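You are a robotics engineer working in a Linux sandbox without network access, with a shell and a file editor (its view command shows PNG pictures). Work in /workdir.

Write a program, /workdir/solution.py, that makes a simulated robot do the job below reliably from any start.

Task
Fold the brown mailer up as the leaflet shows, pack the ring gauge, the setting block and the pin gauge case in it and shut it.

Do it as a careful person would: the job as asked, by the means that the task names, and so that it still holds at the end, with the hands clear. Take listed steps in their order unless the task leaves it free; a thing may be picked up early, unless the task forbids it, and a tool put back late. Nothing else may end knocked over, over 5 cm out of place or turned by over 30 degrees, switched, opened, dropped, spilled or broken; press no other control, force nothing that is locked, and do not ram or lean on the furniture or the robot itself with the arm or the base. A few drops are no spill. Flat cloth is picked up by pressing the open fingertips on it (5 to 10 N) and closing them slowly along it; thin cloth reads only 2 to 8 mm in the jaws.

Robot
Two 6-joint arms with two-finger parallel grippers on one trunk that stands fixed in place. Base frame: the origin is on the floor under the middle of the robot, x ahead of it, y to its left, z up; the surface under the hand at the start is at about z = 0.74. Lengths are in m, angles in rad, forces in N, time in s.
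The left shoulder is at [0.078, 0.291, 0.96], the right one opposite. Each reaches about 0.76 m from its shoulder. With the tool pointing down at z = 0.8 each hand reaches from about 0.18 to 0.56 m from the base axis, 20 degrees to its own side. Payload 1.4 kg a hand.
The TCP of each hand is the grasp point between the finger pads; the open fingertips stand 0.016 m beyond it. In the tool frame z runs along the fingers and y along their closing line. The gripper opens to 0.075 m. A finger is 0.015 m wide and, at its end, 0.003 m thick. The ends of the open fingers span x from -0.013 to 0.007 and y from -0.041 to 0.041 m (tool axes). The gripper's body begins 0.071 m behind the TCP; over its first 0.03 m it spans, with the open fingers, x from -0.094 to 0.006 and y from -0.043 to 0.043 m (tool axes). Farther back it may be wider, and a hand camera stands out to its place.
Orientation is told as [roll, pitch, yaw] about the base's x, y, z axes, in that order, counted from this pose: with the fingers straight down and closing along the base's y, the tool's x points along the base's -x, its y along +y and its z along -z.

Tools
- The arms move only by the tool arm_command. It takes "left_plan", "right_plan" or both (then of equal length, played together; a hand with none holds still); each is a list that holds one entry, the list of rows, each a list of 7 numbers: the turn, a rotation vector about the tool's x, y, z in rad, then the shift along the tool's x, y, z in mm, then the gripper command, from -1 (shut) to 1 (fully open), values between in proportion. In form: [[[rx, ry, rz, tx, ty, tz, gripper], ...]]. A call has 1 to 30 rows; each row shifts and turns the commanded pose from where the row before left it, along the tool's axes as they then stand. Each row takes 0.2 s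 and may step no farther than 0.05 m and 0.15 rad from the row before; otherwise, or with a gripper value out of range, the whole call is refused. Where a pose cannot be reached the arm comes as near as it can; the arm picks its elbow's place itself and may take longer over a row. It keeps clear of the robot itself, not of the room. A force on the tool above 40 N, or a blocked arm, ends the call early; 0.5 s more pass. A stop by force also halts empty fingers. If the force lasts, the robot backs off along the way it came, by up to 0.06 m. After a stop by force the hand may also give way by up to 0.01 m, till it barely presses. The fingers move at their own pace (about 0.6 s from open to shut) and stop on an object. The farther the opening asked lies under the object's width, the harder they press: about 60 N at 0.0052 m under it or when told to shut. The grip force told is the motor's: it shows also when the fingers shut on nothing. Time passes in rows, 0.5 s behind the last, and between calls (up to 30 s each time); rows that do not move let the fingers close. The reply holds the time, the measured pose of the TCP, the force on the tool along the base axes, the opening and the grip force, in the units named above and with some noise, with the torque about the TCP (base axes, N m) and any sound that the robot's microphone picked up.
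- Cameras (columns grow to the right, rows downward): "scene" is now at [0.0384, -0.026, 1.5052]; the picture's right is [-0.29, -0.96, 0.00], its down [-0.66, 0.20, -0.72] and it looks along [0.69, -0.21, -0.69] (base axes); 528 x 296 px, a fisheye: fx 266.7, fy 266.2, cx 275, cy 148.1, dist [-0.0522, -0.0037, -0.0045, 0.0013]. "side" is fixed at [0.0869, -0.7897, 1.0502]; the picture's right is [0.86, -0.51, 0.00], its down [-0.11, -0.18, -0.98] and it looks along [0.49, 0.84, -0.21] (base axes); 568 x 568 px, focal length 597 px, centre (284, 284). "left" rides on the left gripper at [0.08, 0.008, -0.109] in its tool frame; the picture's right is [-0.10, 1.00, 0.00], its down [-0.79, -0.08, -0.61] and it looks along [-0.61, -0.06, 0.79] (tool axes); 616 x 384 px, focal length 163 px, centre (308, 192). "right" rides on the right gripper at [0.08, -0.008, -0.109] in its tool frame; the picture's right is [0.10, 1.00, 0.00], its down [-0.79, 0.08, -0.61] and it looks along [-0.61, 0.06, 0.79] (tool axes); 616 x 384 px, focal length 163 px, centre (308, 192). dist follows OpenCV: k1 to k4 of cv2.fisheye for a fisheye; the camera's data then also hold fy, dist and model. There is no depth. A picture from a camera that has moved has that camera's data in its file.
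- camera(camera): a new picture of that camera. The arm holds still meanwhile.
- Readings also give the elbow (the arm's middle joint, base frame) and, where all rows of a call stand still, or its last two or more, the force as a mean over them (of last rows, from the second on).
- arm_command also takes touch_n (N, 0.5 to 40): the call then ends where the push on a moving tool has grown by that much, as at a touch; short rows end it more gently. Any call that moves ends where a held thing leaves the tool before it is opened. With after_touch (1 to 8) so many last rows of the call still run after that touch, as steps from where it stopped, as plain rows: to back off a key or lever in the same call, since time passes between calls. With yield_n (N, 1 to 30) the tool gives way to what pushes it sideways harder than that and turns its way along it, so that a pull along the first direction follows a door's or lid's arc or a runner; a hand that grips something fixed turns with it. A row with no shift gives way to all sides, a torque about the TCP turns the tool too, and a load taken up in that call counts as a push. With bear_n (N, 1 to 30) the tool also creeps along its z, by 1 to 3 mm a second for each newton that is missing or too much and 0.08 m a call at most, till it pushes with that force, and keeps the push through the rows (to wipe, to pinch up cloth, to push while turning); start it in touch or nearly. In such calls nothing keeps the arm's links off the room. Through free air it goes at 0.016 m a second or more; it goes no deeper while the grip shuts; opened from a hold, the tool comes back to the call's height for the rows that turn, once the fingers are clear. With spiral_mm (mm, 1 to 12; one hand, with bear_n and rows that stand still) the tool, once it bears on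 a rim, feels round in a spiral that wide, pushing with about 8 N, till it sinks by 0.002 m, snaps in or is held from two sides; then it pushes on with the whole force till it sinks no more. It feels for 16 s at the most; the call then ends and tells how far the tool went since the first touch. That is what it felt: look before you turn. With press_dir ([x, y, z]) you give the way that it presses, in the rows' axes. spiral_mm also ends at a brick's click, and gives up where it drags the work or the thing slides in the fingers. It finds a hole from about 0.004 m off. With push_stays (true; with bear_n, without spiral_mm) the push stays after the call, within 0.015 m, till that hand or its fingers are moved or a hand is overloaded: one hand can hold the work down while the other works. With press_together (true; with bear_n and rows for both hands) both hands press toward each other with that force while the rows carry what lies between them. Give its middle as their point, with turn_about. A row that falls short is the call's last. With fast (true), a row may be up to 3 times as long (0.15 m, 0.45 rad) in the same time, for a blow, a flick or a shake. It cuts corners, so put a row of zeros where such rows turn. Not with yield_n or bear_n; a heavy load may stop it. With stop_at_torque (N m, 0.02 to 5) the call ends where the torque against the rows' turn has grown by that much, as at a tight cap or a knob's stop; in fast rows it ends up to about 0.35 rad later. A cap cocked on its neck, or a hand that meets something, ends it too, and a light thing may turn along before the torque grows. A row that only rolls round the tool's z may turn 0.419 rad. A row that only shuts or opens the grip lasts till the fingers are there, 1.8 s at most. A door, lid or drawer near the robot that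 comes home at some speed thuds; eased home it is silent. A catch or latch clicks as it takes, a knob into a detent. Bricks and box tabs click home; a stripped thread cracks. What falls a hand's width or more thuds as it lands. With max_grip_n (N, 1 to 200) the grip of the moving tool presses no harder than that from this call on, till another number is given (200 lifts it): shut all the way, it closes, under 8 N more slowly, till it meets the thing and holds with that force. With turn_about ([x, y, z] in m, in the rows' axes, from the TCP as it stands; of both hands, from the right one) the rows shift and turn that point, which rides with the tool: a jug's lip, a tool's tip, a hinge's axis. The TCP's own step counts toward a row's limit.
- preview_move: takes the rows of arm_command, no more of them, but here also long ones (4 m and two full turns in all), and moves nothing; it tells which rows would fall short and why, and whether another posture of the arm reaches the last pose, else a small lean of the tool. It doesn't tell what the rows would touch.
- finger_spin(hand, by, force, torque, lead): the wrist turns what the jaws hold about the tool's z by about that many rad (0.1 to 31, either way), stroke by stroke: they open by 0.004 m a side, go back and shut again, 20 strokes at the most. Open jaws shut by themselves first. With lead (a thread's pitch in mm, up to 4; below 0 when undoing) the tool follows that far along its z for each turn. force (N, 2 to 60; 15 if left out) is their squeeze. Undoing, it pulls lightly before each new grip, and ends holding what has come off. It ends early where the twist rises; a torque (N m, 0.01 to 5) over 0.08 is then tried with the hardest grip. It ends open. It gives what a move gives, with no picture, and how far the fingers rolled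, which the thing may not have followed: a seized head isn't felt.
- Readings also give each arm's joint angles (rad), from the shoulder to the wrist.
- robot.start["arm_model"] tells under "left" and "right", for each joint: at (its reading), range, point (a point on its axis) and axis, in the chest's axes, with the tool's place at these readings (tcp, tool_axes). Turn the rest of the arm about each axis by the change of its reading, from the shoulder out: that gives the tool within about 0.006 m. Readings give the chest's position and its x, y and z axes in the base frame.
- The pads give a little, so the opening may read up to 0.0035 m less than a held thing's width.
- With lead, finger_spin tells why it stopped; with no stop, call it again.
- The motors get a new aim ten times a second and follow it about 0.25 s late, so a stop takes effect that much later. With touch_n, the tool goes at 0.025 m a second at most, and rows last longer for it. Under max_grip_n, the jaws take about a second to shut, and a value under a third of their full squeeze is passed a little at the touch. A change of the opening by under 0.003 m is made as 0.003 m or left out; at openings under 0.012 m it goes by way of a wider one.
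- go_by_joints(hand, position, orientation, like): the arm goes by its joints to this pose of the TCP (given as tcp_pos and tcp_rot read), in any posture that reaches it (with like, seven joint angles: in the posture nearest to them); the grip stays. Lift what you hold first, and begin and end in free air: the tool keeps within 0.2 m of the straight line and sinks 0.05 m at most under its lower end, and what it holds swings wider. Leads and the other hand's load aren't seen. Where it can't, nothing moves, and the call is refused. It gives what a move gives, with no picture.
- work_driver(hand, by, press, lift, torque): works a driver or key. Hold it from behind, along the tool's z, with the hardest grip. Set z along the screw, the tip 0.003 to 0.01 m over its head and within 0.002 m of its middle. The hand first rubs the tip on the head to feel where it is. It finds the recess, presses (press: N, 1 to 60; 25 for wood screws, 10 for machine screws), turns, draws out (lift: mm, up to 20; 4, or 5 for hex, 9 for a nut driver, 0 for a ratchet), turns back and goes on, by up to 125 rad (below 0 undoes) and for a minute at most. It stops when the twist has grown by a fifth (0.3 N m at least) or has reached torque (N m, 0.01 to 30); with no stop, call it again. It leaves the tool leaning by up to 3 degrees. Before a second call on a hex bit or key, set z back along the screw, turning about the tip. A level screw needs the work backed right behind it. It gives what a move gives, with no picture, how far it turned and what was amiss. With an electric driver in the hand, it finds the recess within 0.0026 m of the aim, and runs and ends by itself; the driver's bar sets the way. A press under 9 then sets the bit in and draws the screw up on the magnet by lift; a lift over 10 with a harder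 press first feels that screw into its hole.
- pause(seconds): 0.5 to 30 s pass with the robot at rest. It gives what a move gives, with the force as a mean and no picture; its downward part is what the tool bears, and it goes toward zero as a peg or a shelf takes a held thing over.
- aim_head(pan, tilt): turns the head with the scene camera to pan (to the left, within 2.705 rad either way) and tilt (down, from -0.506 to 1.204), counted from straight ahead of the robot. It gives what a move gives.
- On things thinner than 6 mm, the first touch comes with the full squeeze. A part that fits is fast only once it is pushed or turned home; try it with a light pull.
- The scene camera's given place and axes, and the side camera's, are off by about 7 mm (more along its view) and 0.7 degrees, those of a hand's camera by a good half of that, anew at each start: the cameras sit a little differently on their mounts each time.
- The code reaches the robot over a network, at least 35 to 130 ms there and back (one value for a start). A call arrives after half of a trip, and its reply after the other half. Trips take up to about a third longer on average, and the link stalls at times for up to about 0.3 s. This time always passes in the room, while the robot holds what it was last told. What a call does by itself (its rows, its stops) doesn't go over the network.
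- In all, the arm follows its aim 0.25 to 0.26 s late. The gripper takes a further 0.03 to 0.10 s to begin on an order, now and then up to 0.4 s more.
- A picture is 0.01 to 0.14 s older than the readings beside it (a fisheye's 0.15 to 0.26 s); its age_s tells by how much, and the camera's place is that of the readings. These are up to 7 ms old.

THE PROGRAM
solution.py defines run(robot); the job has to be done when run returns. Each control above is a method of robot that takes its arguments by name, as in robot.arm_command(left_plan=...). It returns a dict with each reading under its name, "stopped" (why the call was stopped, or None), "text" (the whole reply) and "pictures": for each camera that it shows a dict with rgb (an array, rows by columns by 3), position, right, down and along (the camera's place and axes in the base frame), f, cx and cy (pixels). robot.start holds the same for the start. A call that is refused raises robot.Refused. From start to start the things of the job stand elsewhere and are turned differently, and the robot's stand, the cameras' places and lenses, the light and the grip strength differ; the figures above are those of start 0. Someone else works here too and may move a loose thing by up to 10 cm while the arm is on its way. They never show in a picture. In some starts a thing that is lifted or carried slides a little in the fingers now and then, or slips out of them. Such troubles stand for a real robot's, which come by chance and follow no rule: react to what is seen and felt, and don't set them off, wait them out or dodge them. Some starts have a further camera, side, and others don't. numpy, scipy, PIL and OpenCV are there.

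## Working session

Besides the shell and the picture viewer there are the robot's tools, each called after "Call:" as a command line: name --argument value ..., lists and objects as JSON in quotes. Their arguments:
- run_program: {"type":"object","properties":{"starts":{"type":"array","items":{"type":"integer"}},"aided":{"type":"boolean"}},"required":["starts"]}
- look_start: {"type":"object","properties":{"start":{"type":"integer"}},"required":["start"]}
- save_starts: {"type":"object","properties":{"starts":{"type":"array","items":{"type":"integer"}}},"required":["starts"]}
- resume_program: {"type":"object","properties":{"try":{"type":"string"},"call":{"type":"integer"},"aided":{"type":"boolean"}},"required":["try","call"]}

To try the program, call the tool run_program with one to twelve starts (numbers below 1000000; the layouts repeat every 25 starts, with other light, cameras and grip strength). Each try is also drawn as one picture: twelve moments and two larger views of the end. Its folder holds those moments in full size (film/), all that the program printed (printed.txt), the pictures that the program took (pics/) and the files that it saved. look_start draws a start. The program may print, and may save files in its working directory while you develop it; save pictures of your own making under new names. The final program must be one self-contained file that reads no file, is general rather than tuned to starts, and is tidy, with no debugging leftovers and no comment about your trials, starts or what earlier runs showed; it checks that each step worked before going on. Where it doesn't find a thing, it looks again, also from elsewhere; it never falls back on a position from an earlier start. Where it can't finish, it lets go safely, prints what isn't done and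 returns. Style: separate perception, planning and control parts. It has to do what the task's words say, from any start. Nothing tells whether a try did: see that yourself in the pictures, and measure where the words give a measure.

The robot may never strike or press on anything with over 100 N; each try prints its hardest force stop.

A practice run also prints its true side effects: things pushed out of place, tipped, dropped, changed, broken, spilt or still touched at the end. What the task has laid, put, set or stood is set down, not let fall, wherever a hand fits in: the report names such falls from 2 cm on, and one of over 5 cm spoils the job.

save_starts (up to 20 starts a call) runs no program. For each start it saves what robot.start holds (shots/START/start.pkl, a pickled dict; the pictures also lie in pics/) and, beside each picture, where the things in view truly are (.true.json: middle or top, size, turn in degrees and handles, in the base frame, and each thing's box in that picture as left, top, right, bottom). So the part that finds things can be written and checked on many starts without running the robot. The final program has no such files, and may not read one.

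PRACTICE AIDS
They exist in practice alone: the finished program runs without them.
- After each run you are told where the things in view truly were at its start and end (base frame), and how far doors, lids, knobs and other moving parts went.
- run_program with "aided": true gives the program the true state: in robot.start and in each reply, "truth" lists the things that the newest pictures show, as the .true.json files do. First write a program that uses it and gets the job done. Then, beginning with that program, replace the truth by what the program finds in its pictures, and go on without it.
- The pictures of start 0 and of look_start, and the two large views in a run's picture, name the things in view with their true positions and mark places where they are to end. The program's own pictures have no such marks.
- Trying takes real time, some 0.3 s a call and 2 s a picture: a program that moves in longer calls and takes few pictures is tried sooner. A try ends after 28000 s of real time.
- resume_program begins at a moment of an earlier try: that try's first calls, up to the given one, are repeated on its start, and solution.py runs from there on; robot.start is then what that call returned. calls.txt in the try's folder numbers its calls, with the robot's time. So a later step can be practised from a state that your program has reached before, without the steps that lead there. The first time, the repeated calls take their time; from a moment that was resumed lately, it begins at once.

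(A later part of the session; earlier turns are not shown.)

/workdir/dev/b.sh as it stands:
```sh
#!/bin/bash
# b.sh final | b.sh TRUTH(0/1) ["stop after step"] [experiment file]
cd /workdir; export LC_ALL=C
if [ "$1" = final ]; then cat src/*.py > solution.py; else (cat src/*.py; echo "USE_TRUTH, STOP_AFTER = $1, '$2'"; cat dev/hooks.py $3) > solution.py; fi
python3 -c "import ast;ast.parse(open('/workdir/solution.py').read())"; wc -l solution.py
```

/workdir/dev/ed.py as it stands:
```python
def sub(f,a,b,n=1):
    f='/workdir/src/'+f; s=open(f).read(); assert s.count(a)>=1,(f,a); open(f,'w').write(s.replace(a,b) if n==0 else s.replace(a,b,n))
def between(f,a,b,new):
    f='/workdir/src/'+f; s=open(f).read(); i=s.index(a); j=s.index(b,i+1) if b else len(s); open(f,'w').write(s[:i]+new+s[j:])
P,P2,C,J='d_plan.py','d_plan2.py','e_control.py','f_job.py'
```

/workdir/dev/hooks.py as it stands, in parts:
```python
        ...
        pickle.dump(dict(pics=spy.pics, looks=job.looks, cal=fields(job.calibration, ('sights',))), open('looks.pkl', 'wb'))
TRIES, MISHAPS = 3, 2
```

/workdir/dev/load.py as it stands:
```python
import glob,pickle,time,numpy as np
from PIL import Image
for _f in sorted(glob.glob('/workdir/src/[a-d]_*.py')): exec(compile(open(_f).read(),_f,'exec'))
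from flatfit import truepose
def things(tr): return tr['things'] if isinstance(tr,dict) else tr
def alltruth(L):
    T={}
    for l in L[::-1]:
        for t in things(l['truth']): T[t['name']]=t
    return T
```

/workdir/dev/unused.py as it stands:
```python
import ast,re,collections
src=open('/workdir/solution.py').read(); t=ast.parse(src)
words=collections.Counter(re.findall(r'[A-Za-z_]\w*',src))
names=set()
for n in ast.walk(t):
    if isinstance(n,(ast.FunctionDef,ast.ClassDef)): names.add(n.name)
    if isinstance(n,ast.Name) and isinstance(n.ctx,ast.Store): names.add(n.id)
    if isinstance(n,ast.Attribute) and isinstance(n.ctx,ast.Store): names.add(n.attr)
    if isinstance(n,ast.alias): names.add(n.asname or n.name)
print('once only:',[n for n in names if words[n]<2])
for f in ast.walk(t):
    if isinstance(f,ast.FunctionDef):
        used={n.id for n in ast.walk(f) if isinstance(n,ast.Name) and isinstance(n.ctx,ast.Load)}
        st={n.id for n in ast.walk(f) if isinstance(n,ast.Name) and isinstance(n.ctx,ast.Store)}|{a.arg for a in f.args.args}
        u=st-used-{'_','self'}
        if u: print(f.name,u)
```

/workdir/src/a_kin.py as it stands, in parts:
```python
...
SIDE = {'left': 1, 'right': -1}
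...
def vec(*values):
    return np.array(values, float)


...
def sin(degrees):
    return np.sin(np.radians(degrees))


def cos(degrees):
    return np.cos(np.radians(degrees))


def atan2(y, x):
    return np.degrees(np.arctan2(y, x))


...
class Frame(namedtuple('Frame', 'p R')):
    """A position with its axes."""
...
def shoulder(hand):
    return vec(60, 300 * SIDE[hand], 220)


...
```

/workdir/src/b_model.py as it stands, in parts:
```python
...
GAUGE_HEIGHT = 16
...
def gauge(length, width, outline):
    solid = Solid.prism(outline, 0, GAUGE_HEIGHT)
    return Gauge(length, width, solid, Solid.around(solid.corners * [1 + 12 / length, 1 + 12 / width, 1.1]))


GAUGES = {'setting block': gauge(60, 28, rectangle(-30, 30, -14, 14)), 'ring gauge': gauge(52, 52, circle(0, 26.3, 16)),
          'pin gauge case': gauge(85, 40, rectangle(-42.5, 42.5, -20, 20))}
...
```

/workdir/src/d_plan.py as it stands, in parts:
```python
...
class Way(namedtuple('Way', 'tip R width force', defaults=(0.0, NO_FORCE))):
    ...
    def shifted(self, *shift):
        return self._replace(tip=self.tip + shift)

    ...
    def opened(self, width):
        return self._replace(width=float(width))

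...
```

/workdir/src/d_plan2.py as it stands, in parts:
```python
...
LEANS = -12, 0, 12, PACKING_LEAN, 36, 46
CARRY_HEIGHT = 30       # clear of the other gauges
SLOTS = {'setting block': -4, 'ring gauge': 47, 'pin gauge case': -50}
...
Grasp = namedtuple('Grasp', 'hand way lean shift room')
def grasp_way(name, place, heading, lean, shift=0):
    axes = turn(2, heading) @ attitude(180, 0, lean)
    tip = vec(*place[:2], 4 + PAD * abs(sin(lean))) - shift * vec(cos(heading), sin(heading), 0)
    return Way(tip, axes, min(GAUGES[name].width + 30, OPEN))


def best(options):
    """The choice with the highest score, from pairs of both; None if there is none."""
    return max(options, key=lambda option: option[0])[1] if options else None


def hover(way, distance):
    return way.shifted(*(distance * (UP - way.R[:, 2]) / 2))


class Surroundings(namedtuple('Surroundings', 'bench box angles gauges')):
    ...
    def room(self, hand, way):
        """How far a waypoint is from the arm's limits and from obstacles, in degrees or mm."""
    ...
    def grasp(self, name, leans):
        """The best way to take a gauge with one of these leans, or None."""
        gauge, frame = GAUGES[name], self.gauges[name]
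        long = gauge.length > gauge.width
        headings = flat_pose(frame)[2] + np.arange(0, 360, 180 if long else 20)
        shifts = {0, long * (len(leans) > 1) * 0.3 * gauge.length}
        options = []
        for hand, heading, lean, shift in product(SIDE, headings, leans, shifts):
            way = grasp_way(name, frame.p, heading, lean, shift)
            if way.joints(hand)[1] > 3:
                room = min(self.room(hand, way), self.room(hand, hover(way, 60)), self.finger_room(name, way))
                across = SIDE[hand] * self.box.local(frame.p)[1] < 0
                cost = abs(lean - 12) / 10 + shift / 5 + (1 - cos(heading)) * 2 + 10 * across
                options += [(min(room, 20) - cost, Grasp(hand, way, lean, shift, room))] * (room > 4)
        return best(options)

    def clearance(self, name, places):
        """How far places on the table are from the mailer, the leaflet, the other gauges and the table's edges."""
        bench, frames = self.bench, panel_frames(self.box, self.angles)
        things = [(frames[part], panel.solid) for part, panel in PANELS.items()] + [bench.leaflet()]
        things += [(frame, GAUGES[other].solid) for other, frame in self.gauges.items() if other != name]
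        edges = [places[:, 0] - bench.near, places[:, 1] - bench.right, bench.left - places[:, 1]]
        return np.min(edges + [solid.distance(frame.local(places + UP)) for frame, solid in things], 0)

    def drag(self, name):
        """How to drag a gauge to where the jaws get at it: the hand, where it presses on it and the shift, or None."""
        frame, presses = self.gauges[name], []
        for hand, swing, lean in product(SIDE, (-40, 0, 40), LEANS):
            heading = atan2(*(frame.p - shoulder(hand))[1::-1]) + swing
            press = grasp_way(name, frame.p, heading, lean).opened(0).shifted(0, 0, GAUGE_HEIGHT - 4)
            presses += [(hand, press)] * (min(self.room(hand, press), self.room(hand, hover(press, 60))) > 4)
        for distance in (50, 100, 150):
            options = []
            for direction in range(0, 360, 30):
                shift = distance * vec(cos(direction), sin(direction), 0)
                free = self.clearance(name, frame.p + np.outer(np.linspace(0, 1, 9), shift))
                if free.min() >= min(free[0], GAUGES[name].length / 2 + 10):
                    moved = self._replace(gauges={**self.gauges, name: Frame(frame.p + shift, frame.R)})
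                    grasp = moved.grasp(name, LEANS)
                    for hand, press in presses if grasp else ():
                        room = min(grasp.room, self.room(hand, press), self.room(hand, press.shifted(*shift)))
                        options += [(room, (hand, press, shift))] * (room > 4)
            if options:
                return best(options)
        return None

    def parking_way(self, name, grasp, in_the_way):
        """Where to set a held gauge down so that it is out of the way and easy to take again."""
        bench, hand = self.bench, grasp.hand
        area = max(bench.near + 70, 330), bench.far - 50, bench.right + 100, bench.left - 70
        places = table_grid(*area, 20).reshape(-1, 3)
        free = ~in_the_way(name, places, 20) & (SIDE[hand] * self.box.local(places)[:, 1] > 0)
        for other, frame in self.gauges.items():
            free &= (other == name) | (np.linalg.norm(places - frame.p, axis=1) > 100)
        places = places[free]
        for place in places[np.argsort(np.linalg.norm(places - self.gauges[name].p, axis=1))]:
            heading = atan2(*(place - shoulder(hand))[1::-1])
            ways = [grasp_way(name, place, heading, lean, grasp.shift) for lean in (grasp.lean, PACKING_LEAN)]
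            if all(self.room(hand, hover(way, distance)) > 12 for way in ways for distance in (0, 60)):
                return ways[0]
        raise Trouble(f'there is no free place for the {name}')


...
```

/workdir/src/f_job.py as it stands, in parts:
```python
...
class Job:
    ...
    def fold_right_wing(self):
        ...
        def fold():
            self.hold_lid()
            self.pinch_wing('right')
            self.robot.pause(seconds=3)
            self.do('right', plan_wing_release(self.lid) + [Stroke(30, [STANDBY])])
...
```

```bash
cd /workdir; PYTHONPATH=dev python3 - <<'EOF'
from ed import *
sub(P2, '''                options += [(min(room, 20) - cost, Grasp(hand, way, lean, shift, room))] * (room > 4)
''', '''                if room > LEAST_ROOM:
                    options.append((min(room, 20) - cost, Grasp(hand, way, lean, shift, room)))
''')
between(P2, '    def drag(self, name):', '    def parking_way(', '''    def presses(self, name):
        """The hands and waypoints with which shut fingers can press on a gauge."""
        place = self.gauges[name].p
        for hand, swing, lean in product(SIDE, (-40, 0, 40), LEANS):
            heading = atan2(*(place - shoulder(hand))[1::-1]) + swing
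            press = grasp_way(name, place, heading, lean).opened(0).shifted(0, 0, GAUGE_HEIGHT - 4)
            if min(self.room(hand, press), self.room(hand, hover(press, 60))) > LEAST_ROOM:
                yield hand, press

    def drag(self, name):
        """How to drag a gauge to where the jaws get at it: the hand, where it presses, and the shift; or None."""
        frame, presses = self.gauges[name], list(self.presses(name))
        for distance in (50, 100, 150):
            options = []
            for direction in range(0, 360, 30):
                shift = distance * vec(cos(direction), sin(direction), 0)
                free = self.clearance(name, frame.p + np.outer(np.linspace(0, 1, 9), shift))
                moved = self._replace(gauges={**self.gauges, name: Frame(frame.p + shift, frame.R)})
                grasp = free.min() >= min(free[0], GAUGES[name].length / 2 + 10) and moved.grasp(name, LEANS)
                for hand, press in presses if grasp else ():
                    rooms = grasp.room, self.room(hand, press), self.room(hand, press.shifted(*shift))
                    if min(rooms) > LEAST_ROOM:
                        options.append((np.sum(np.minimum(rooms, 25)), (hand, press, shift)))
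            if options:
                return favourite(options)
        return None

''')
sub(P2, 'def best(options):', 'def favourite(options):')
sub(P2, 'return best(options)', 'return favourite(options)')
sub(P2, '''CARRY_HEIGHT = 30 ''', '''LEAST_ROOM = 4
CARRY_HEIGHT = 30 ''')
EOF
(cd dev; timeout 560 python3 t_drag.py 1)
```

```text
2 ring gauge [ 765.  308. -105.] late None 1s
7 setting block [699. 260. 126.] early ('left', array([-50.,   0.])) 0s
15 pin gauge case [ 642. -357.  104.] late ('right', array([-50.,   0.])) 0s
185 3 1
```

```bash
cd /workdir; for d in runs/1[12][0-9]_start*; do [ -f $d/log.txt ] && grep -q "== shut the lid" $d/log.txt && echo "$(basename $d) pause=$(grep -c 'pause(seconds=3)' $d/solution.py) dwell=$(grep -oE 'grip=200, dwell=[0-9]+' $d/solution.py | cut -d= -f3) $(grep -oE 'T=1[0-9]+/1[0-9][0-9]' $d/log.txt | tail -1) $(grep '^\* end' $d/log.txt | grep -oE ' (Lid|T|Lw|Rw|F|B)=[-0-9]+' | tr -d '\n')"; done
```

```text
112_start29 pause=0 dwell= T=115/115  F=89 B=91 Lw=103 Lid=92 T=88 Rw=95
113_start35 pause=0 dwell= T=114/115  F=89 B=91 Lid=92 Rw=95 Lw=89 T=88
113_start36 pause=0 dwell= T=112/115  B=91 Lw=89 Rw=95 F=89 Lid=92 T=88
113_start37 pause=0 dwell= T=114/115  F=89 B=91 Lid=92 Lw=89 Rw=95 T=88
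113_start38 pause=0 dwell= T=113/115  F=89 B=91 Lw=89 Rw=95 Lid=92 T=88
113_start40 pause=0 dwell= T=115/114  F=89 B=91 Rw=96 Lw=89 Lid=92 T=88
113_start41 pause=0 dwell= T=112/115  F=89 B=91 Rw=95 Lid=92 Lw=89 T=88
117_start44 pause=0 dwell= T=112/115  B=91 F=89 Lid=92 T=88 Rw=96 Lw=89
117_start45 pause=0 dwell= T=111/115  F=89 B=91 Lw=89 Lid=92 Rw=95 T=88
117_start46 pause=0 dwell= T=112/115  F=89 B=91 Lw=89 Rw=95 Lid=92 T=88
117_start47 pause=0 dwell= T=113/114  F=89 B=91 Lw=89 Lid=92 T=88 Rw=89
117_start56 pause=0 dwell= T=114/114  F=89 B=91 Rw=97 Lid=92 Lw=89 T=88
117_start58 pause=0 dwell= T=112/115  F=89 B=91 Lw=89 Rw=95 Lid=92 T=88
117_start64 pause=0 dwell= T=113/115  F=89 B=91 Lw=89 Lid=92 Rw=95 T=88
123_start25 pause=0 dwell= T=112/115  F=89 B=91 Lw=89 Lid=85 T=95 Rw=93
123_start26 pause=0 dwell= T=111/115  B=91 Rw=95 Lid=92 F=89 Lw=89 T=88
123_start27 pause=0 dwell= T=113/115  F=89 B=91 Rw=95 Lw=89 Lid=92 T=88
123_start30 pause=0 dwell= T=111/115  F=89 B=91 Lid=92 Rw=92 Lw=89 T=88
123_start32 pause=0 dwell= T=112/115  F=89 Lw=89 B=91 Lid=92 T=88 Rw=91
123_start43 pause=0 dwell= T=112/114  B=91 Lw=89 Rw=96 F=89 Lid=92 T=88
123_start53 pause=0 dwell= T=111/114  F=89 B=91 Rw=96 Lid=92 Lw=89 T=88
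123_start54 pause=0 dwell= T=111/114  F=89 B=91 Lid=92 Lw=89 T=88 Rw=96
123_start62 pause=0 dwell= T=112/115  F=89 B=91 Lid=91 Lw=89 Rw=91 T=88
123_start67 pause=0 dwell= T=113/115  B=91 Lid=92 T=88 Lw=89 Rw=92 F=89
123_start73 pause=0 dwell= T=113/115  F=89 B=91 Lw=89 Lid=92 T=88 Rw=95
123_start74 pause=0 dwell= T=120/121  F=89 B=91 Lid=92 Rw=89 Lw=103 T=88
126_start103 pause=1 dwell=18 T=112/114  F=89 Rw=101 B=91 Lid=92 Lw=89 T=88
126_start105 pause=1 dwell=18 T=113/114  F=89 B=91 Lid=92 Rw=101 Lw=89 T=88
126_start110 pause=1 dwell=18 T=112/114  F=89 B=91 Lid=92 T=88 Rw=101 Lw=89
```

```bash
cd /workdir; for d in runs/11[237]_start* runs/12[36]_start*; do [ -f $d/log.txt ] && grep -q "== shut the lid" $d/log.txt && echo -n "$(basename $d | sed s/_start/-/) $(awk '/== fold the tuck/{k=1} k&&/look.*Lw=/{print; exit}' $d/log.txt | grep -oE 'Lw=[0-9]+/[0-9]+\??'); "; done; echo; awk '/== fold the right wing/{k=1} k' runs/123_start74/log.txt | cut -c1-170 | head -60
```

```text
112-29 Lw=99/103; 113-35 Lw=84/83; 113-36 Lw=85/83; 113-37 Lw=85/83; 113-38 Lw=82/83; 113-40 Lw=86/83; 113-41 Lw=84/82; 117-44 Lw=85/82; 117-45 Lw=83/83; 117-46 Lw=85/83; 117-47 Lw=86/84; 117-56 Lw=87/83; 117-58 Lw=84/83; 117-64 Lw=85/83; 123-25 Lw=87/84; 123-26 Lw=84/84; 123-27 Lw=85/83; 123-30 Lw=85/83; 123-32 Lw=83/83; 123-43 Lw=83/83; 123-53 Lw=85/82; 123-54 Lw=84/82; 123-62 Lw=84/83; 123-67 Lw=84/83; 123-73 Lw=87/84; 123-74 Lw=95/135; 126-103 Lw=87/83; 126-105 Lw=84/82; 126-110 Lw=83/83; 
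* == fold the right wing in (resume at 503; 1874 s real)
#504 | r13 (107 -136 102) e(-5 3 0) F(-7 1 1) w24   >> ring=(391 51 3 40 0)
#505 | r3 (87 -136 107) e(-1 2 -3) F(5 -2 -3) w24   >> Rw=12
#506 | l29 (69 63 112) e(4 6 -7) F(0 4 13) w5 | r29 (69 -60 112) e(-5 1 -2) F(-2 -2 2) w0   >> Ri=98 Rw=144 box=(407 3 4) setting=(402 -3 3 -177 0) ring=(395 46 3 46 0) p
#507 | r1 (69 -60 112) e(-5 1 -2) F(-2 -1 0) w0
#508 | r24 (23 -159 123) e(-3 1 -1) F(3 0 -2) w50   >> B=90 Rw=83 ring=(395 45 3 46 0)
#509 | r7 (0 -230 150) e(-2 1 2) F(3 0 0) w0
#510 | r5 (0 -240 120) e(-3 2 -1) F(-5 1 0) w70
* look #513 3s box (407 3 4) err(-2 2 0) Lid=-16/-15 T=12/3 Rw=82/83? Rt=90/82
* == fold the tuck flap (resume at 513; 1925 s real)
#514 | r15 (132 0 240) e(-2 2 11) F(1 -1 2) w9
#515 | r25 (74 0 195) e(0 1 -9) F(0 1 2) w56   >> Lid=-14 T=121 box=(406 3 4) setting=(402 -4 3 -177 0) ring=(395 45 3 45 0) pin=(400 -50 3 -178 0)
#517 pic left   >> box=(406 2 4)
* look #518 3s box (406 2 4) err(-1 3 0) Lid=-11/-14 T=120/121 Rt=90/82
#519 | l5 (69 60 112) e(-2 3 -2) F(4 5 0) w5   >> box=(407 -1 6) setting=(402 -7 3 -175 0) ring=(394 41 3 48 0) pin=(402 -54 3 -175 0)
#520 | l24 (23 159 123) e(-2 0 -3) F(2 1 -1) w50   >> Li=87 Lw=135
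#521 | l7 (0 230 150) e(0 -2 -1) F(1 1 0) w0
#522 | l13 (-17 45 151) e(0 -1 -3) F(-1 4 -1) w0
#523 | l5 (30 45 139) e(0 0 -3) F(-2 3 1) w0
#524 | l14 (28 100 140) e(0 22 -5) F(0 -2 -2) w0 a(4 0 3)   >> Rt=81
#525 | l8 (-17 72 151) e(-1 0 -4) F(2 -1 -1) w0
#526 | l14 (0 240 120) e(-1 0 -2) F(-5 0 0) w70
* look #529 3s box (407 -1 6) err(-3 1 1) Lw=95/135 Rt=90/81
* == shut the lid (resume at 529; 2004 s real)
#530 | r26 (-9 0 137) e(7 5 12) F(3 1 4) w47   >> B=91 Lid=30 Rt=82 Ri=97 Rw=87 Lw=103 T=113
#531 | r8 (-9 0 137) e(-3 5 7) F(-2 -1 1) w34   >> Lid=42 Rw=88 Lt=92 T=111 box=(408 -1 6) setting=(403 -7 3 -175 0) pin=(403 -54 3 -175 0)
!! #531 ['stopped in row 8 (right hand): the held thing left the tool; the commanded pose is now the measured one']
#534 | r23 (-28 0 96) e(-2 5 8) F(-3 -2 4) w40   >> Lid=64 Ri=98 Rw=89 T=108 box=(410 0 6) setting=(405 -6 3 -175 0) ring=(396 42 3 47 0) pin=(405 -52 3 -176 0)
#535 | r3 (-32 0 94) e(1 5 8) F(0 -1 3) w55   >> Lid=61 T=106
#536 | r14 (-50 0 70) e(-8 -6 -5) F(-6 -2 14) w75   >> F=89 Lid=92 T=88 box=(410 -1 6) setting=(404 -6 3 -175 0) pin=(404 -54 3 -176 0)
#537 | r12 (-32 0 117) e(0 0 -1) F(-3 0 -1) w75   >> box=(410 0 6) setting=(405 -6 3 -175 0)
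#538 | r11 (0 -240 120) e(-2 -1 -2) F(1 0 3) w70
* look #541 2s box (410 0 6) err(-2 0 0) Lid=99/92? T=109/88? Lw=95/103? Rt=90/82
* PRINT DONE
* end 541 F=89 B=91 Lid=92 Lfe=90 Lo=90 Rfe=90 Rbe=90 Ro=90 Rt=82 Ri=98 Rw=89 Lt=92 Li=87 Lbe=90 Lw=103 T=88
```

```bash
cd /workdir; sed -n '/^def plan_wing_trim/,/^def astride/p' runs/123_start74/solution.py; awk '/== fold the tuck/{k=1} k' runs/126_start110/log.txt | cut -c1-150 | sed -n 5,16p; awk '/== fold the tuck/{k=1} k' runs/112_start29/log.txt | cut -c1-150 | sed -n 5,16p; for d in runs/11[237]_start* runs/12[36]_start*; do [ -f $d/log.txt ] && awk '/== fold the tuck/{k=1} k&&/l24 \(2/{print; exit}' $d/log.txt | grep -oE 'Lw=[0-9]+' | tr '\n' ' '; done
```

```text
def plan_wing_trim(lid):
    """Pushes a wing, which has set too far in while it was held, out again so that it comes to rest square to the lid."""
    def at(x, y, force=NO_FORCE):
        return way((x, y, 55), (90, 4, 66), 0, force).out_of(lid_frame(lid))

    def push(a, force):
        return at(-48 * sin(a) - 9 * cos(a), 92 + 48 * cos(a) - 9 * sin(a), force * vec(cos(a), sin(a), 0))
    return [Stroke(30, [at(-105, 170), at(-95, 45)]), Stroke(10, [at(-46, 45)]),
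            Stroke(5, [push(a, ramp(a, 70, 4, 100, 3, 115, 0)) for a in sweep(115, 70, 9)]),
            Stroke(10, [push(100, 0), at(-95, 72)]), Stroke(30, [at(-105, 170), STANDBY])]


def astride(point, tilt, width, force):
#498 | l5 (69 60 112) e(0 7 -2) F(-4 4 0) w6   >> setting=(382 2 3 178 0)
#499 | l24 (23 159 123) e(0 1 -2) F(2 0 -1) w50   >> Lid=-14 Lw=104
#500 | l7 (0 230 150) e(0 0 0) F(3 1 1) w0
#501 | l13 (-17 45 151) e(1 1 -1) F(-1 3 0) w0
#502 | l5 (30 45 139) e(1 0 -2) F(-2 2 1) w0
#503 | l14 (28 100 140) e(-2 20 -4) F(1 -3 0) w0 a(3 0 3)   >> Lw=56 setting=(382 3 3 178 0)
#504 | l8 (-17 72 151) e(0 2 1) F(1 -3 -1) w0   >> Lw=83
#505 | l14 (0 240 120) e(-1 -1 -1) F(-4 -1 -1) w70
* look #508 2s box (384 4 -3) err(-3 0 0) Lw=83/83
* == shut the lid (resume at 508; 1348 s real)
#509 | r26 (-9 0 137) e(3 2 9) F(2 1 3) w46   >> B=91 Lid=32 T=112 Lw=87
#510 | r8 (-9 0 137) e(1 2 7) F(2 1 3) w39   >> Lid=36 T=114 Lw=88
#442 | l5 (69 60 112) e(-2 3 0) F(3 4 -2) w5   >> box=(385 -3 1) setting=(387 -3 3 178 0) ring=(381 45 3 -120 0) pin=(383 -52 3 -179 0)
#443 | l24 (23 159 123) e(0 -1 -1) F(3 1 -1) w50   >> Lw=113 Lid=-15
#444 | l7 (0 230 150) e(1 0 1) F(4 1 -1) w0
#445 | l13 (-17 45 151) e(1 0 -3) F(-1 5 0) w0
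#446 | l5 (30 45 139) e(2 -1 -2) F(-2 2 0) w0
#447 | l11 (30 84 139) e(-1 -22 -1) F(-1 -5 -1) w0 a(-4 1 -3)   >> Lw=110 T=114 pin=(383 -51 3 -179 0)
#448 | l7 (-17 72 151) e(1 0 -1) F(1 -2 0) w0   >> Lw=103 Lid=-14 box=(385 -2 1) pin=(384 -51 3 -179 0)
#449 | l14 (0 240 120) e(1 -2 -2) F(-5 -1 0) w70   >> Lid=-13
* look #452 2s box (385 -2 1) err(-1 3 -1) Lw=99/103 Rw=116/95
* == shut the lid (resume at 452; 221 s real)
#453 | r26 (-9 0 137) e(1 2 8) F(2 0 3) w48   >> B=91 Lid=33 T=113
#454 | r8 (-9 0 137) e(-2 3 6) F(0 0 4) w41   >> Ri=87 Lid=37 T=114 ring=(381 46 3 -120 0)
Lw=113 Lw=112 Lw=111 Lw=113 Lw=114 Lw=110 Lw=112 Lw=110 Lw=114 Lw=111 Lw=110 Lw=109 Lw=111 Lw=112 Lw=115 Lw=111 Lw=112 Lw=112 Lw=111 Lw=110 Lw=110 Lw=110 Lw=114 Lw=115 Lw=112 Lw=135 Lw=104 Lw=104 Lw=104 
```

```bash
cd /workdir; PYTHONPATH=dev python3 - <<'EOF'
from ed import *
sub(J, 'self.robot.pause(seconds=3)', 'self.robot.pause(seconds=1)')
EOF
sed -i 's/^TRIES, MISHAPS = 3, 2/TRIES, MISHAPS = 4, 6/' dev/hooks.py; dev/b.sh 0
```

```text
2281 solution.py
```

Call:
resume_program --try "126_start102" --call 404 --aided true

```text
start 102: the program ran to its end; ended at 1083 s after 118 calls; force stops 0; side effects: none; picture: runs/131_start102/film.png
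truly, at the start (base frame, m): brown mailer middle [0.389, 0.031, 0.741], turned -88.0 degrees; ring gauge middle [0.727, 0.368, 0.748], turned -105.0 degrees; brown mailer inside top [0.393, 0.031, 0.743], turned -88.0 degrees; setting block middle [0.535, 0.274, 0.748], turned 149.0 degrees; pin gauge case middle [0.511, -0.377, 0.748], turned -105.0 degrees; brown mailer right front ear middle [0.297, -0.1, 0.741], turned to -0.0 degrees (shut 90.0, open 0.0); brown mailer right outer wall middle [0.394, -0.109, 0.741], turned to -0.0 degrees (shut 90.0, open 0.0); brown mailer right wall top middle [0.396, -0.149, 0.741], turned to 0.0 degrees (shut 90.0, open 0.0); brown mailer right inner wall middle [0.397, -0.188, 0.741], turned to 0.0 degrees (shut 90.0, open 0.0); brown mailer front wall middle [0.292, 0.027, 0.741], turned to 0.0 degrees (shut 90.0, open 0.0); brown mailer left wall top middle [0.383, 0.211, 0.741], turned to 0.0 degrees (shut 90.0, open 0.0); brown mailer left inner wall middle [0.382, 0.25, 0.741], turned to 0.0 degrees (shut 90.0, open 0.0); brown mailer left outer wall middle [0.385, 0.171, 0.741], turned to 0.0 degrees (shut 90.0, open 0.0); brown mailer left front ear middle [0.288, 0.155, 0.741], turned to -0.0 degrees (shut 90.0, open 0.0); brown mailer right back ear middle [0.491, -0.093, 0.741], turned to 0.0 degrees (shut 90.0, open 0.0); brown mailer left back ear middle [0.482, 0.162, 0.741], turned to 0.0 degrees (shut 90.0, open 0.0)
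truly, at the end (base frame, m): brown mailer middle [0.391, -0.003, 0.741], turned -90.0 degrees; ring gauge middle [0.384, 0.046, 0.751], turned -98.0 degrees; brown mailer inside top [0.395, -0.003, 0.743], turned -90.0 degrees; setting block middle [0.388, -0.004, 0.751], turned 180.0 degrees; pin gauge case middle [0.392, -0.051, 0.751], turned -178.0 degrees; brown mailer left wall top middle [0.39, 0.097, 0.814], turned to 92.2 degrees (shut 90.0, open 0.0); brown mailer right wall top middle [0.391, -0.103, 0.814], turned to 91.8 degrees (shut 90.0, open 0.0); brown mailer left outer wall middle [0.39, 0.1, 0.778], turned to 89.6 degrees (shut 90.0, open 0.0); brown mailer right outer wall middle [0.391, -0.107, 0.778], turned to 89.6 degrees (shut 90.0, open 0.0); brown mailer right front ear middle [0.357, -0.104, 0.777], turned to 89.6 degrees (shut 90.0, open 0.0); brown mailer left inner wall middle [0.39, 0.093, 0.778], turned to 87.2 degrees (shut 90.0, open 0.0); brown mailer right inner wall middle [0.391, -0.1, 0.778], turned to 87.6 degrees (shut 90.0, open 0.0); brown mailer left lid wing middle [0.392, 0.089, 0.785], turned to 89.2 degrees (shut 90.0, open 0.0); brown mailer left front ear middle [0.356, 0.097, 0.777], turned to 89.6 degrees (shut 90.0, open 0.0); brown mailer left back ear middle [0.423, 0.097, 0.776], turned to 89.6 degrees (shut 90.0, open 0.0); brown mailer right back ear middle [0.425, -0.103, 0.776], turned to 89.6 degrees (shut 90.0, open 0.0)
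truly, parts that move: brown mailer right front ear turns from 90 (shut) to 0 (open) degrees: -0 at the start, -17.7 to 172 on the way, 89.6 at the end; brown mailer right outer wall turns from 90 (shut) to 0 (open) degrees: -0 at the start, -5.5 to 90.3 on the way, 89.6 at the end; brown mailer right wall top turns from 90 (shut) to 0 (open) degrees: 0 at the start, -1 to 98.9 on the way, 91.8 at the end; brown mailer right inner wall turns from 90 (shut) to 0 (open) degrees: 0 at the start, 0 to 106 on the way, 87.6 at the end; brown mailer front wall turns from 90 (shut) to 0 (open) degrees: 0 at the start, 0 to 144.2 on the way, 89.4 at the end; brown mailer left wall top turns from 90 (shut) to 0 (open) degrees: 0 at the start, -0.8 to 94.9 on the way, 92.2 at the end; brown mailer left inner wall turns from 90 (shut) to 0 (open) degrees: 0 at the start, 0 to 123.3 on the way, 87.2 at the end; brown mailer left outer wall turns from 90 (shut) to 0 (open) degrees: 0 at the start, -0.6 to 90.5 on the way, 89.6 at the end
Trying again: the pin gauge case slipped out of the fingers
DONE
```

```bash
cd /workdir; sed -n 1,62p runs/131_start102/log.txt | cut -c1-170; tail -4 runs/131_start102/log.txt | cut -c1-200
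```

```text
* restored /workdir/runs/126_start102/marks.pkl 13
* == pack the pin gauge case (resume at 404; 0 s real)
#405 | l1 (-7 340 265) e(1 -2 -6) F(-2 0 -3) w0 | r1 (-17 -349 265) e(-1 -2 0) F(-1 0 -1) w0
* locate pin gauge case (514 -370 75) err (-1 0 -1)
#408 | r16 (124 -389 64) e(-2 2 -1) F(-2 0 1) w70
#410 | r4 (130 -379 36) e(-5 3 -4) F(-1 0 1) w70   >> pin=(567 -428 0 -106 0)
#411 | r3 (136 -376 16) e(2 1 1) F(-3 2 1) w70   >> pin=(568 -428 0 -106 0)
#412 | r2 (131 -374 6) e(-3 2 -2) F(2 0 0) w70   >> pin=(568 -428 0 -107 0)
#413 | r9 (131 -374 18) e(-3 3 -2) F(2 0 -3) w30
#414 | r6 (131 -374 6) e(-1 2 0) F(-2 1 1) w70
#415 | r5 (125 -399 131) e(-1 1 1) F(2 -1 -2) w70
#416 | l14 (-7 340 265) e(1 -1 -5) F(-1 0 -1) w0 | r14 (-17 -349 265) e(-1 1 2) F(-1 -1 -4) w0
* locate pin gauge case (566 -427 73) err (-2 1 -1)
#418 | r13 (172 -424 76) e(-3 -1 -1) F(-1 1 1) w0
#420 | r4 (179 -433 48) e(0 0 2) F(-4 1 0) w0
#421 | r3 (183 -438 26) e(2 -1 4) F(-4 1 0) w0
#422 | r12 (140 -412 18) e(-3 2 2) F(5 -1 5) w0   >> pin=(526 -405 0 -107 0)
#423 | r6 (136 -411 39) e(0 0 -1) F(-1 0 -3) w0   >> pin=(525 -405 0 -107 0)
#424 | r4 (121 -389 144) e(-1 1 1) F(1 -1 -2) w0
#425 | l10 (-7 340 265) e(2 -1 -5) F(0 1 0) w0 | r10 (-17 -349 265) e(-5 2 -2) F(2 -1 0) w0
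* locate pin gauge case (523 -405 73) err (-2 0 -1)
#428 | r16 (132 -423 64) e(-1 1 -1) F(-1 0 0) w70
#430 | r4 (139 -412 36) e(-6 3 -6) F(-5 3 0) w70
#431 | r2 (146 -409 17) e(0 2 1) F(-4 1 2) w70
#432 | r2 (142 -409 7) e(-2 3 -2) F(-4 1 1) w70
#433 | r9 (142 -409 19) e(-4 4 -5) F(1 0 -2) w39   >> pin=(523 -404 8 -107 1)
#434 | r2 (141 -407 37) e(-1 2 -2) F(4 -2 -3) w39   >> pin=(525 -404 29 -107 0)
#435 | r1 (141 -407 38) e(-2 3 -3) F(1 -1 -2) w39   >> pin=(524 -403 29 -107 1)
#436 | r30 (0 -80 108) e(56 -213 -67) F(0 0 0) w30 a(2 2 30)   >> pin=(459 -317 0 -153 0)
!! #436 ['stopped in row 10 (right hand): the held thing left the tool; the commanded pose is now the measured one']
* PRINT Trying again: the pin gauge case slipped out of the fingers
#439 | l2 (-5 339 262) e(-1 0 -1) F(-2 0 -2) w11
#440 | l13 (3 240 120) e(-3 1 -4) F(-2 1 1) w70
#441 | r4 (56 -293 43) e(0 0 -1) F(1 0 0) w75
#442 | r7 (40 -300 120) e(0 0 2) F(0 2 -2) w75
#443 | r7 (-3 -240 120) e(-2 1 1) F(0 0 1) w72
#444 | l13 (-7 340 265) e(1 0 -2) F(-2 0 -2) w0 | r13 (-17 -349 265) e(0 0 -1) F(0 0 -1) w0
* locate pin gauge case (457 -316 30) err (-2 1 2)
#447 | r9 (60 -328 64) e(-2 1 -3) F(-1 0 1) w70
#449 | r3 (67 -323 36) e(-2 0 -3) F(0 -1 2) w70
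#450 | r3 (74 -321 15) e(2 1 0) F(-2 0 0) w70
#451 | r1 (71 -321 7) e(-3 2 -2) F(0 0 2) w70
#452 | r9 (71 -321 19) e(-6 0 -4) F(-1 0 -3) w39   >> pin=(454 -315 11 -152 1)
#453 | r2 (72 -320 37) e(-2 0 -1) F(2 -1 -4) w39   >> pin=(459 -315 31 -152 0)
#454 | r1 (72 -320 38) e(-2 0 -2) F(1 0 -2) w39   >> pin=(459 -315 32 -152 0)
#455 | r25 (0 -50 107) e(-3 -1 -5) F(-3 -3 -2) w39   >> pin=(382 -44 94 179 7)
#456 | r2 (0 -50 95) e(-4 -1 -5) F(-1 -1 0) w39   >> pin=(381 -44 82 179 7)
#457 | r4 (3 -49 64) e(-4 -2 -5) F(0 0 0) w39   >> pin=(382 -43 50 180 7)
#458 | r4 (4 -48 33) e(-5 -3 -5) F(1 0 1) w39   >> pin=(382 -43 20 180 7)
#459 | r2 (5 -48 20) e(-6 -3 -5) F(-1 0 3) w39   >> pin=(383 -43 7 180 7)
#460 | r2 (5 -48 15) e(-6 -3 0) F(-2 -2 6) w39
#461 | r5 (-1 -51 16) e(-2 -1 -1) F(1 0 -1) w46   >> Ri=87 setting=(381 3 3 179 0) pin=(385 -44 3 -179 0)
#462 | r11 (-1 -51 121) e(-1 0 1) F(3 2 -1) w46   >> pin=(385 -45 3 -179 0)
#463 | r12 (0 -215 140) e(-1 0 -1) F(-2 1 -2) w70
#464 | l13 (-7 340 265) e(2 1 -1) F(0 0 0) w0 | r13 (-17 -349 265) e(-1 -1 -2) F(-4 0 -3) w0
* tray scene pin gauge case (14 -51 -1) true (2 -48 -179)
* locate pin gauge case (397 -46 0) err (11 -1 -2)
* == fold the left wing in (resume at 465; 118 s real)
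#466 | l13 (0 240 120) e(-2 -1 -4) F(-1 1 0) w70 | r13 (0 -240 120) e(-2 1 -4) F(1 0 1) w70
* look #469 2s box (383 3 1) err(-1 1 0) Lid=-18/-22? T=-6/-0?
#470 | r10 (128 -130 244) e(-3 1 -1) F(3 0 1) w74
#471 | r7 (128 -58 222) e(-3 1 1) F(-1 -1 0) w74
#519 | r11 (0 -240 120) e(-2 0 -3) F(1 0 2) w70
* look #522 3s box (390 1 1) err(-6 1 -1) Lid=95/92? T=115/88?
* PRINT DONE
* end 522 F=89 Lfe=90 Lbe=90 Lo=90 Lt=92 Li=87 Rfe=90 Rbe=90 Ro=90 Rt=92 Ri=88 Lw=89 B=91 Lid=92 T=88 Rw=98
```

```bash
cd /workdir; for d in runs/11[2-9]_start* runs/12[0-9]_start* runs/13*_start*; do [ -f $d/log.txt ] && awk '/== shut the lid/{k=1} k&&/^\* look/{print; exit}' $d/log.txt | grep -oE '(Lid|T)=[0-9]+/[0-9]+' | tr '\n' ' ' | sed 's/$/; /'; done | tr -d '\n'; echo; sed -n '/^def track_mailer/,$p' src/c_see3.py; cat src/c_see3.py | head -30 | cut -c1-140
```

```text
Lid=97/92 T=110/88 ; Lid=97/92 T=109/88 ; Lid=100/92 T=107/88 ; Lid=94/92 T=115/88 ; Lid=97/92 T=108/88 ; Lid=96/92 T=110/88 ; Lid=95/92 T=111/88 ; Lid=98/92 T=109/88 ; Lid=95/92 T=111/88 ; Lid=94/92 T=111/88 ; Lid=93/92 T=82/88 ; Lid=97/92 T=110/88 ; Lid=95/92 T=80/88 ; Lid=93/92 T=111/88 ; Lid=95/85 T=111/95 ; Lid=96/92 T=110/88 ; Lid=95/92 T=111/88 ; Lid=100/92 T=106/88 ; Lid=96/92 T=110/88 ; Lid=95/92 T=112/88 ; Lid=96/92 T=111/88 ; Lid=101/92 T=106/88 ; Lid=100/91 T=115/88 ; Lid=103/92 T=74/88 ; Lid=97/92 T=109/88 ; Lid=99/92 T=109/88 ; Lid=95/92 T=111/88 ; Lid=98/92 T=109/88 ; Lid=100/92 T=116/88 ; Lid=95/92 T=115/88 ; 
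def track_mailer(pictures, box, angles, loose):
    """Fits the box frame and the folds to pictures, the head's first, beginning with what is expected. loose gives
    the range of each fold that may be far from its expected angle."""
    box, angles = refind_mailer(pictures[0], box, angles), dict(angles)
    windows = [mailer_window(picture, box, 4 if picture.camera in SIDE else 1) for picture in pictures]

    def fit_fold(name, tries):
        moving = branch(name)
        rest = [window.draw(mailer_parts(box, angles, [n for n in PANELS if n not in moving])) for window in windows]

        def score(angle):
            placed = mailer_parts(box, {**angles, name: angle}, moving)
            return sum(window.score(window.draw(placed, under)) for window, under in zip(windows, rest))
        angles[name] = climb(lambda angle: score(angle[0]), vec(max(tries, key=score)), [2], 2)[0]
    for wide in (True, False):
        for name, (low, high) in loose.items():
            fit_fold(name, np.arange(low, high + 1, 3.0) if wide else [angles[name]])
        box = fit_box(windows[0], box, angles, 4 if wide else 2, 3)
    return box, angles


# ----------------------------------------------------------------------------------------------------------------
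# Perception: the mailer's pose and folds
# ----------------------------------------------------------------------------------------------------------------

def branch(name):
    """A panel and all that hang on it."""
    return [name] + [part for child in FLAT if PANELS[child].parent == name for part in branch(child)]


def card_evidence(tint, light):
    return 0.5 * np.clip(1 - 2 * tint.sum(-1) / TABLE_TINT.sum(), -1, 1)


def mailer_parts(box, angles, names=PANELS):
    frames = panel_frames(box, angles)
    return [(frames[name], PANELS[name].solid) for name in names]


def mailer_window(picture, box, stride, spare=0):
    space = Solid.prism(rectangle(-170 - spare, 350 + spare, -290 - spare, 290 + spare), 0, 280)
    return Window(picture, box.point(space.corners), stride, card_evidence)


def fit_box(window, box, angles, size, halvings):
    def score(pose):
        return window.score(window.draw(mailer_parts(flat_frame(*pose), angles)))
    return flat_frame(*climb(score, flat_pose(box), vec(1, 1, 0.4) * size, halvings))
```

```bash
cd /workdir; dev/b.sh final; python3 dev/unused.py; awk 'length>120{print FILENAME": "FNR": "length}' src/*.py; diff solution.py dev/final_125.py | grep '^<' | cut -c1-125 | head -170; cp solution.py dev/final_132.py
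```

```text
2149 solution.py
once only: ['run']
card_evidence {'light'}
<          'base against the back': touch_down(0, -10, (90, 30, 10), 0, (0, 0, -12)),
<          'base near the beam': touch_down(0, -10, (90, 30, 3), 0, (0, 0, -12)),
<          'floor': touch_down(0, -5, (90, 33, 3), 0, (0, 0, -14)),
< def side_finger(y, z, out, back, width, force=(0, 0)):
<     """The waypoint that has the tip of the inner finger at y and z."""
<     return way((-2, y + cos(out) * width / 2, z - sin(out) * width / 2), (180, out, back), width, (0, *force))
< 
< 
< SIDE_APPROACH = [Stroke(30, [side_finger(285, 60, 30, 0, 0), side_finger(268, 18, 48, 0, 0)]),
<                  Stroke(15, [side_finger(230, 16, 48, 0, 0)])]
< 
< 
< def plan_side_crease():
<     """Slides shut fingers under the outer half of a side wall and lifts it, which creases even a stiff foot."""
<     def under(a, force):
<         y, z = 103.3 + 66 * cos(a) + 4 * sin(a), HINGE_Z + 66 * sin(a) - 4 * cos(a)
<         return side_finger(y, z, ramp(a, 25, 56, 70, 42), 4, 0, (-force * sin(a), force * cos(a)))
<     slide = [side_finger(y, 4, 56, 0, 0, (-inward, -2)) for y, inward in ((212, 0), (188, 2), (170, 3))]
<     return [*SIDE_APPROACH, Stroke(6, slide), Stroke(6, [under(a, 2) for a in sweep(10, 70, 5)]),
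<             Stroke(12, [under(a, 0) for a in sweep(60, 15, 9)] + [side_finger(275, 30, 48, 4, 0)]),
<             Stroke(30, [side_finger(295, 100, 30, 4, 0), STANDBY.shifted(0, 40, 0)])]
< 
< 
<         return side_finger(y, z, ramp(a, 15, 48, 70, 15), ramp(a, 0, 10, 50, 22), ramp(a, 35, 0, 75, OPEN),
<                            (-1.2 * sin(slope), 1.2 * cos(slope)))
<         return side_finger(y, z, ramp(a, 30, 15, 90, 3, 150, 0), 22, width, (-force * cos(a), -force * sin(a)))
<     return [*SIDE_APPROACH, Stroke(10, [rise(a) for a in sweep(5, 90, 5)]),
<             Stroke(8, [over(a) for a in sweep(60, 120, 10)]),
<             Stroke(4, [over(a) for a in sweep(125, 170, 5)] + [wall_pinch(0)] * 4)]
< 
< def wall_pinch(width, z=18):
<     return way((6, WALL_Y, z), (180, 0, 24), width)
< 
< 
< WALL_LET_GO = [Stroke(4, [wall_pinch(30, 21).shifted(6, 4, 0)])]
< LEANS = -12, 0, 12, PACKING_LEAN, 36, 46
< LEAST_ROOM = 4
< # way: the waypoint at the gauge, with open jaws. shift: how far from its middle it is taken. room: to spare.
< Grasp = namedtuple('Grasp', 'hand way lean shift room')
< def favourite(options):
<     """The choice with the highest score, from pairs of both; None if there is none."""
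<     return max(options, key=lambda option: option[0])[1] if options else None
< 
< 
<                 if room > LEAST_ROOM:
<                     options.append((min(room, 20) - cost, Grasp(hand, way, lean, shift, room)))
<         return favourite(options)
< 
<     def clearance(self, name, places):
<         """How far places on the table are from the mailer, the leaflet, the other gauges and the table's edges."""
<         bench, frames = self.bench, panel_frames(self.box, self.angles)
<         things = [(frames[part], panel.solid) for part, panel in PANELS.items()] + [bench.leaflet()]
<         things += [(frame, GAUGES[other].solid) for other, frame in self.gauges.items() if other != name]
<         edges = [places[:, 0] - bench.near, places[:, 1] - bench.right, bench.left - places[:, 1]]
<         return np.min(edges + [solid.distance(frame.local(places + UP)) for frame, solid in things], 0)
< 
<     def presses(self, name):
<         """The hands and waypoints with which shut fingers can press on a gauge."""
<         place = self.gauges[name].p
<         for hand, swing, lean in product(SIDE, (-40, 0, 40), LEANS):
<             heading = atan2(*(place - shoulder(hand))[1::-1]) + swing
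<             press = grasp_way(name, place, heading, lean).opened(0).shifted(0, 0, GAUGE_HEIGHT - 4)
<             if min(self.room(hand, press), self.room(hand, hover(press, 60))) > LEAST_ROOM:
<                 yield hand, press
< 
<     def drag(self, name):
<         """How to drag a gauge to where the jaws get at it: the hand, where it presses, and the shift; or None."""
<         frame, presses = self.gauges[name], list(self.presses(name))
<         for distance in (50, 100, 150):
<             options = []
<             for direction in range(0, 360, 30):
<                 shift = distance * vec(cos(direction), sin(direction), 0)
<                 free = self.clearance(name, frame.p + np.outer(np.linspace(0, 1, 9), shift))
<                 moved = self._replace(gauges={**self.gauges, name: Frame(frame.p + shift, frame.R)})
<                 grasp = free.min() >= min(free[0], GAUGES[name].length / 2 + 10) and moved.grasp(name, LEANS)
<                 for hand, press in presses if grasp else ():
<                     rooms = grasp.room, self.room(hand, press), self.room(hand, press.shifted(*shift))
<                     if min(rooms) > LEAST_ROOM:
<                         options.append((np.sum(np.minimum(rooms, 25)), (hand, press, shift)))
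<             if options:
<                 return favourite(options)
<         return None
<     def pinches(self, hand, layers):
<         return self.width(hand) > (layers - 0.7) * CARD
< 
<         if not self.pinches(hand, layers) or self.width(hand) > (layers + 2) * CARD:
<                 *((f'lock the {hand} side wall', lambda hand=hand: self.roll_side(hand)) for hand in SIDE),
<     def see_closely(self, hand, name):
<         """Finds a gauge again from a hand that hovers over it."""
<         x, y, _ = self.gauges[name].p
<         return find_gauge(self.gauge_picture(hand, name), name, (x - 30, x + 30, y - 30, y + 30), 0.42)
< 
<         tries = 0
<         while tries < TRIES:
<             tries += self.attempt(action)
<     def roll_side(self, hand):
<         def steady(where='side'):
<             if hand == 'left':
<                 self.hold('right', where)
<             else:
<                 self.clamp_side_wall('left')
< 
<             rolled = self.hands.pinches(hand, 3)
<             self.do(hand, WALL_LET_GO)
<             if rolled:
<                 return self.press_ridge(hand)
<             self.do(hand, plan_ridge_release()[1:])
<             self.look({outer: (0, 0, 95), ridge: (10, 0, 60), inner: (30, 0, 70)})
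<             if self.angles[outer] < 15:
<                 steady('floor')
<                 self.do(hand, plan_side_crease())
<             expected, seen = self.gauges[name], self.see_closely(hand, name) or confirmed
<             confirmed = np.linalg.norm(self.gauges[name].p - expected.p) < 8 and self.gauges[name]
<     def drag_gauge(self, name):
<         """Presses on a gauge that the jaws cannot get at, and drags it to where they can."""
<         plan = self.surroundings().drag(name)
<         if not plan:
<             raise Trouble(f'the {name} is out of reach')
<         hand, at, shift = plan
<         self.hands.move({hand: [hover(at, 130), hover(at, 60)]})
<         seen = self.see_closely(hand, name)
<         if seen:
<             at = at.shifted(*(seen.p - self.gauges[name].p))
<             self.hands.follow({hand: [hover(at, 30), at.shifted(0, 0, 8)]}, 10)
<             down = self.hands.aim(hand).shifted(0, 0, -8).pressing(*DRAG_FORCE)
<             end = down.shifted(*shift).pressing(*(DRAG_FORCE + 3 * shift / np.linalg.norm(shift)))
<             self.hands.move({hand: [down, end]}, 5)
<             at = end._replace(tip=self.hands.tip(hand), force=NO_FORCE)
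<             self.hands.move({hand: [at, at.shifted(0, 0, 20)]}, 5)
<         self.hands.move({hand: [hover(at, 130)]})
< 
<         grasp = self.take(name, LEANS)
<         if not grasp:
<             return self.drag_gauge(name)
<         at = self.surroundings().parking_way(name, grasp, in_the_way)
<         self.carry(grasp, [at.shifted(0, 0, CARRY_HEIGHT)])
<         self.set_down(name, grasp.hand, at, (20, 5), 24)
<             self.robot.pause(seconds=1)
```

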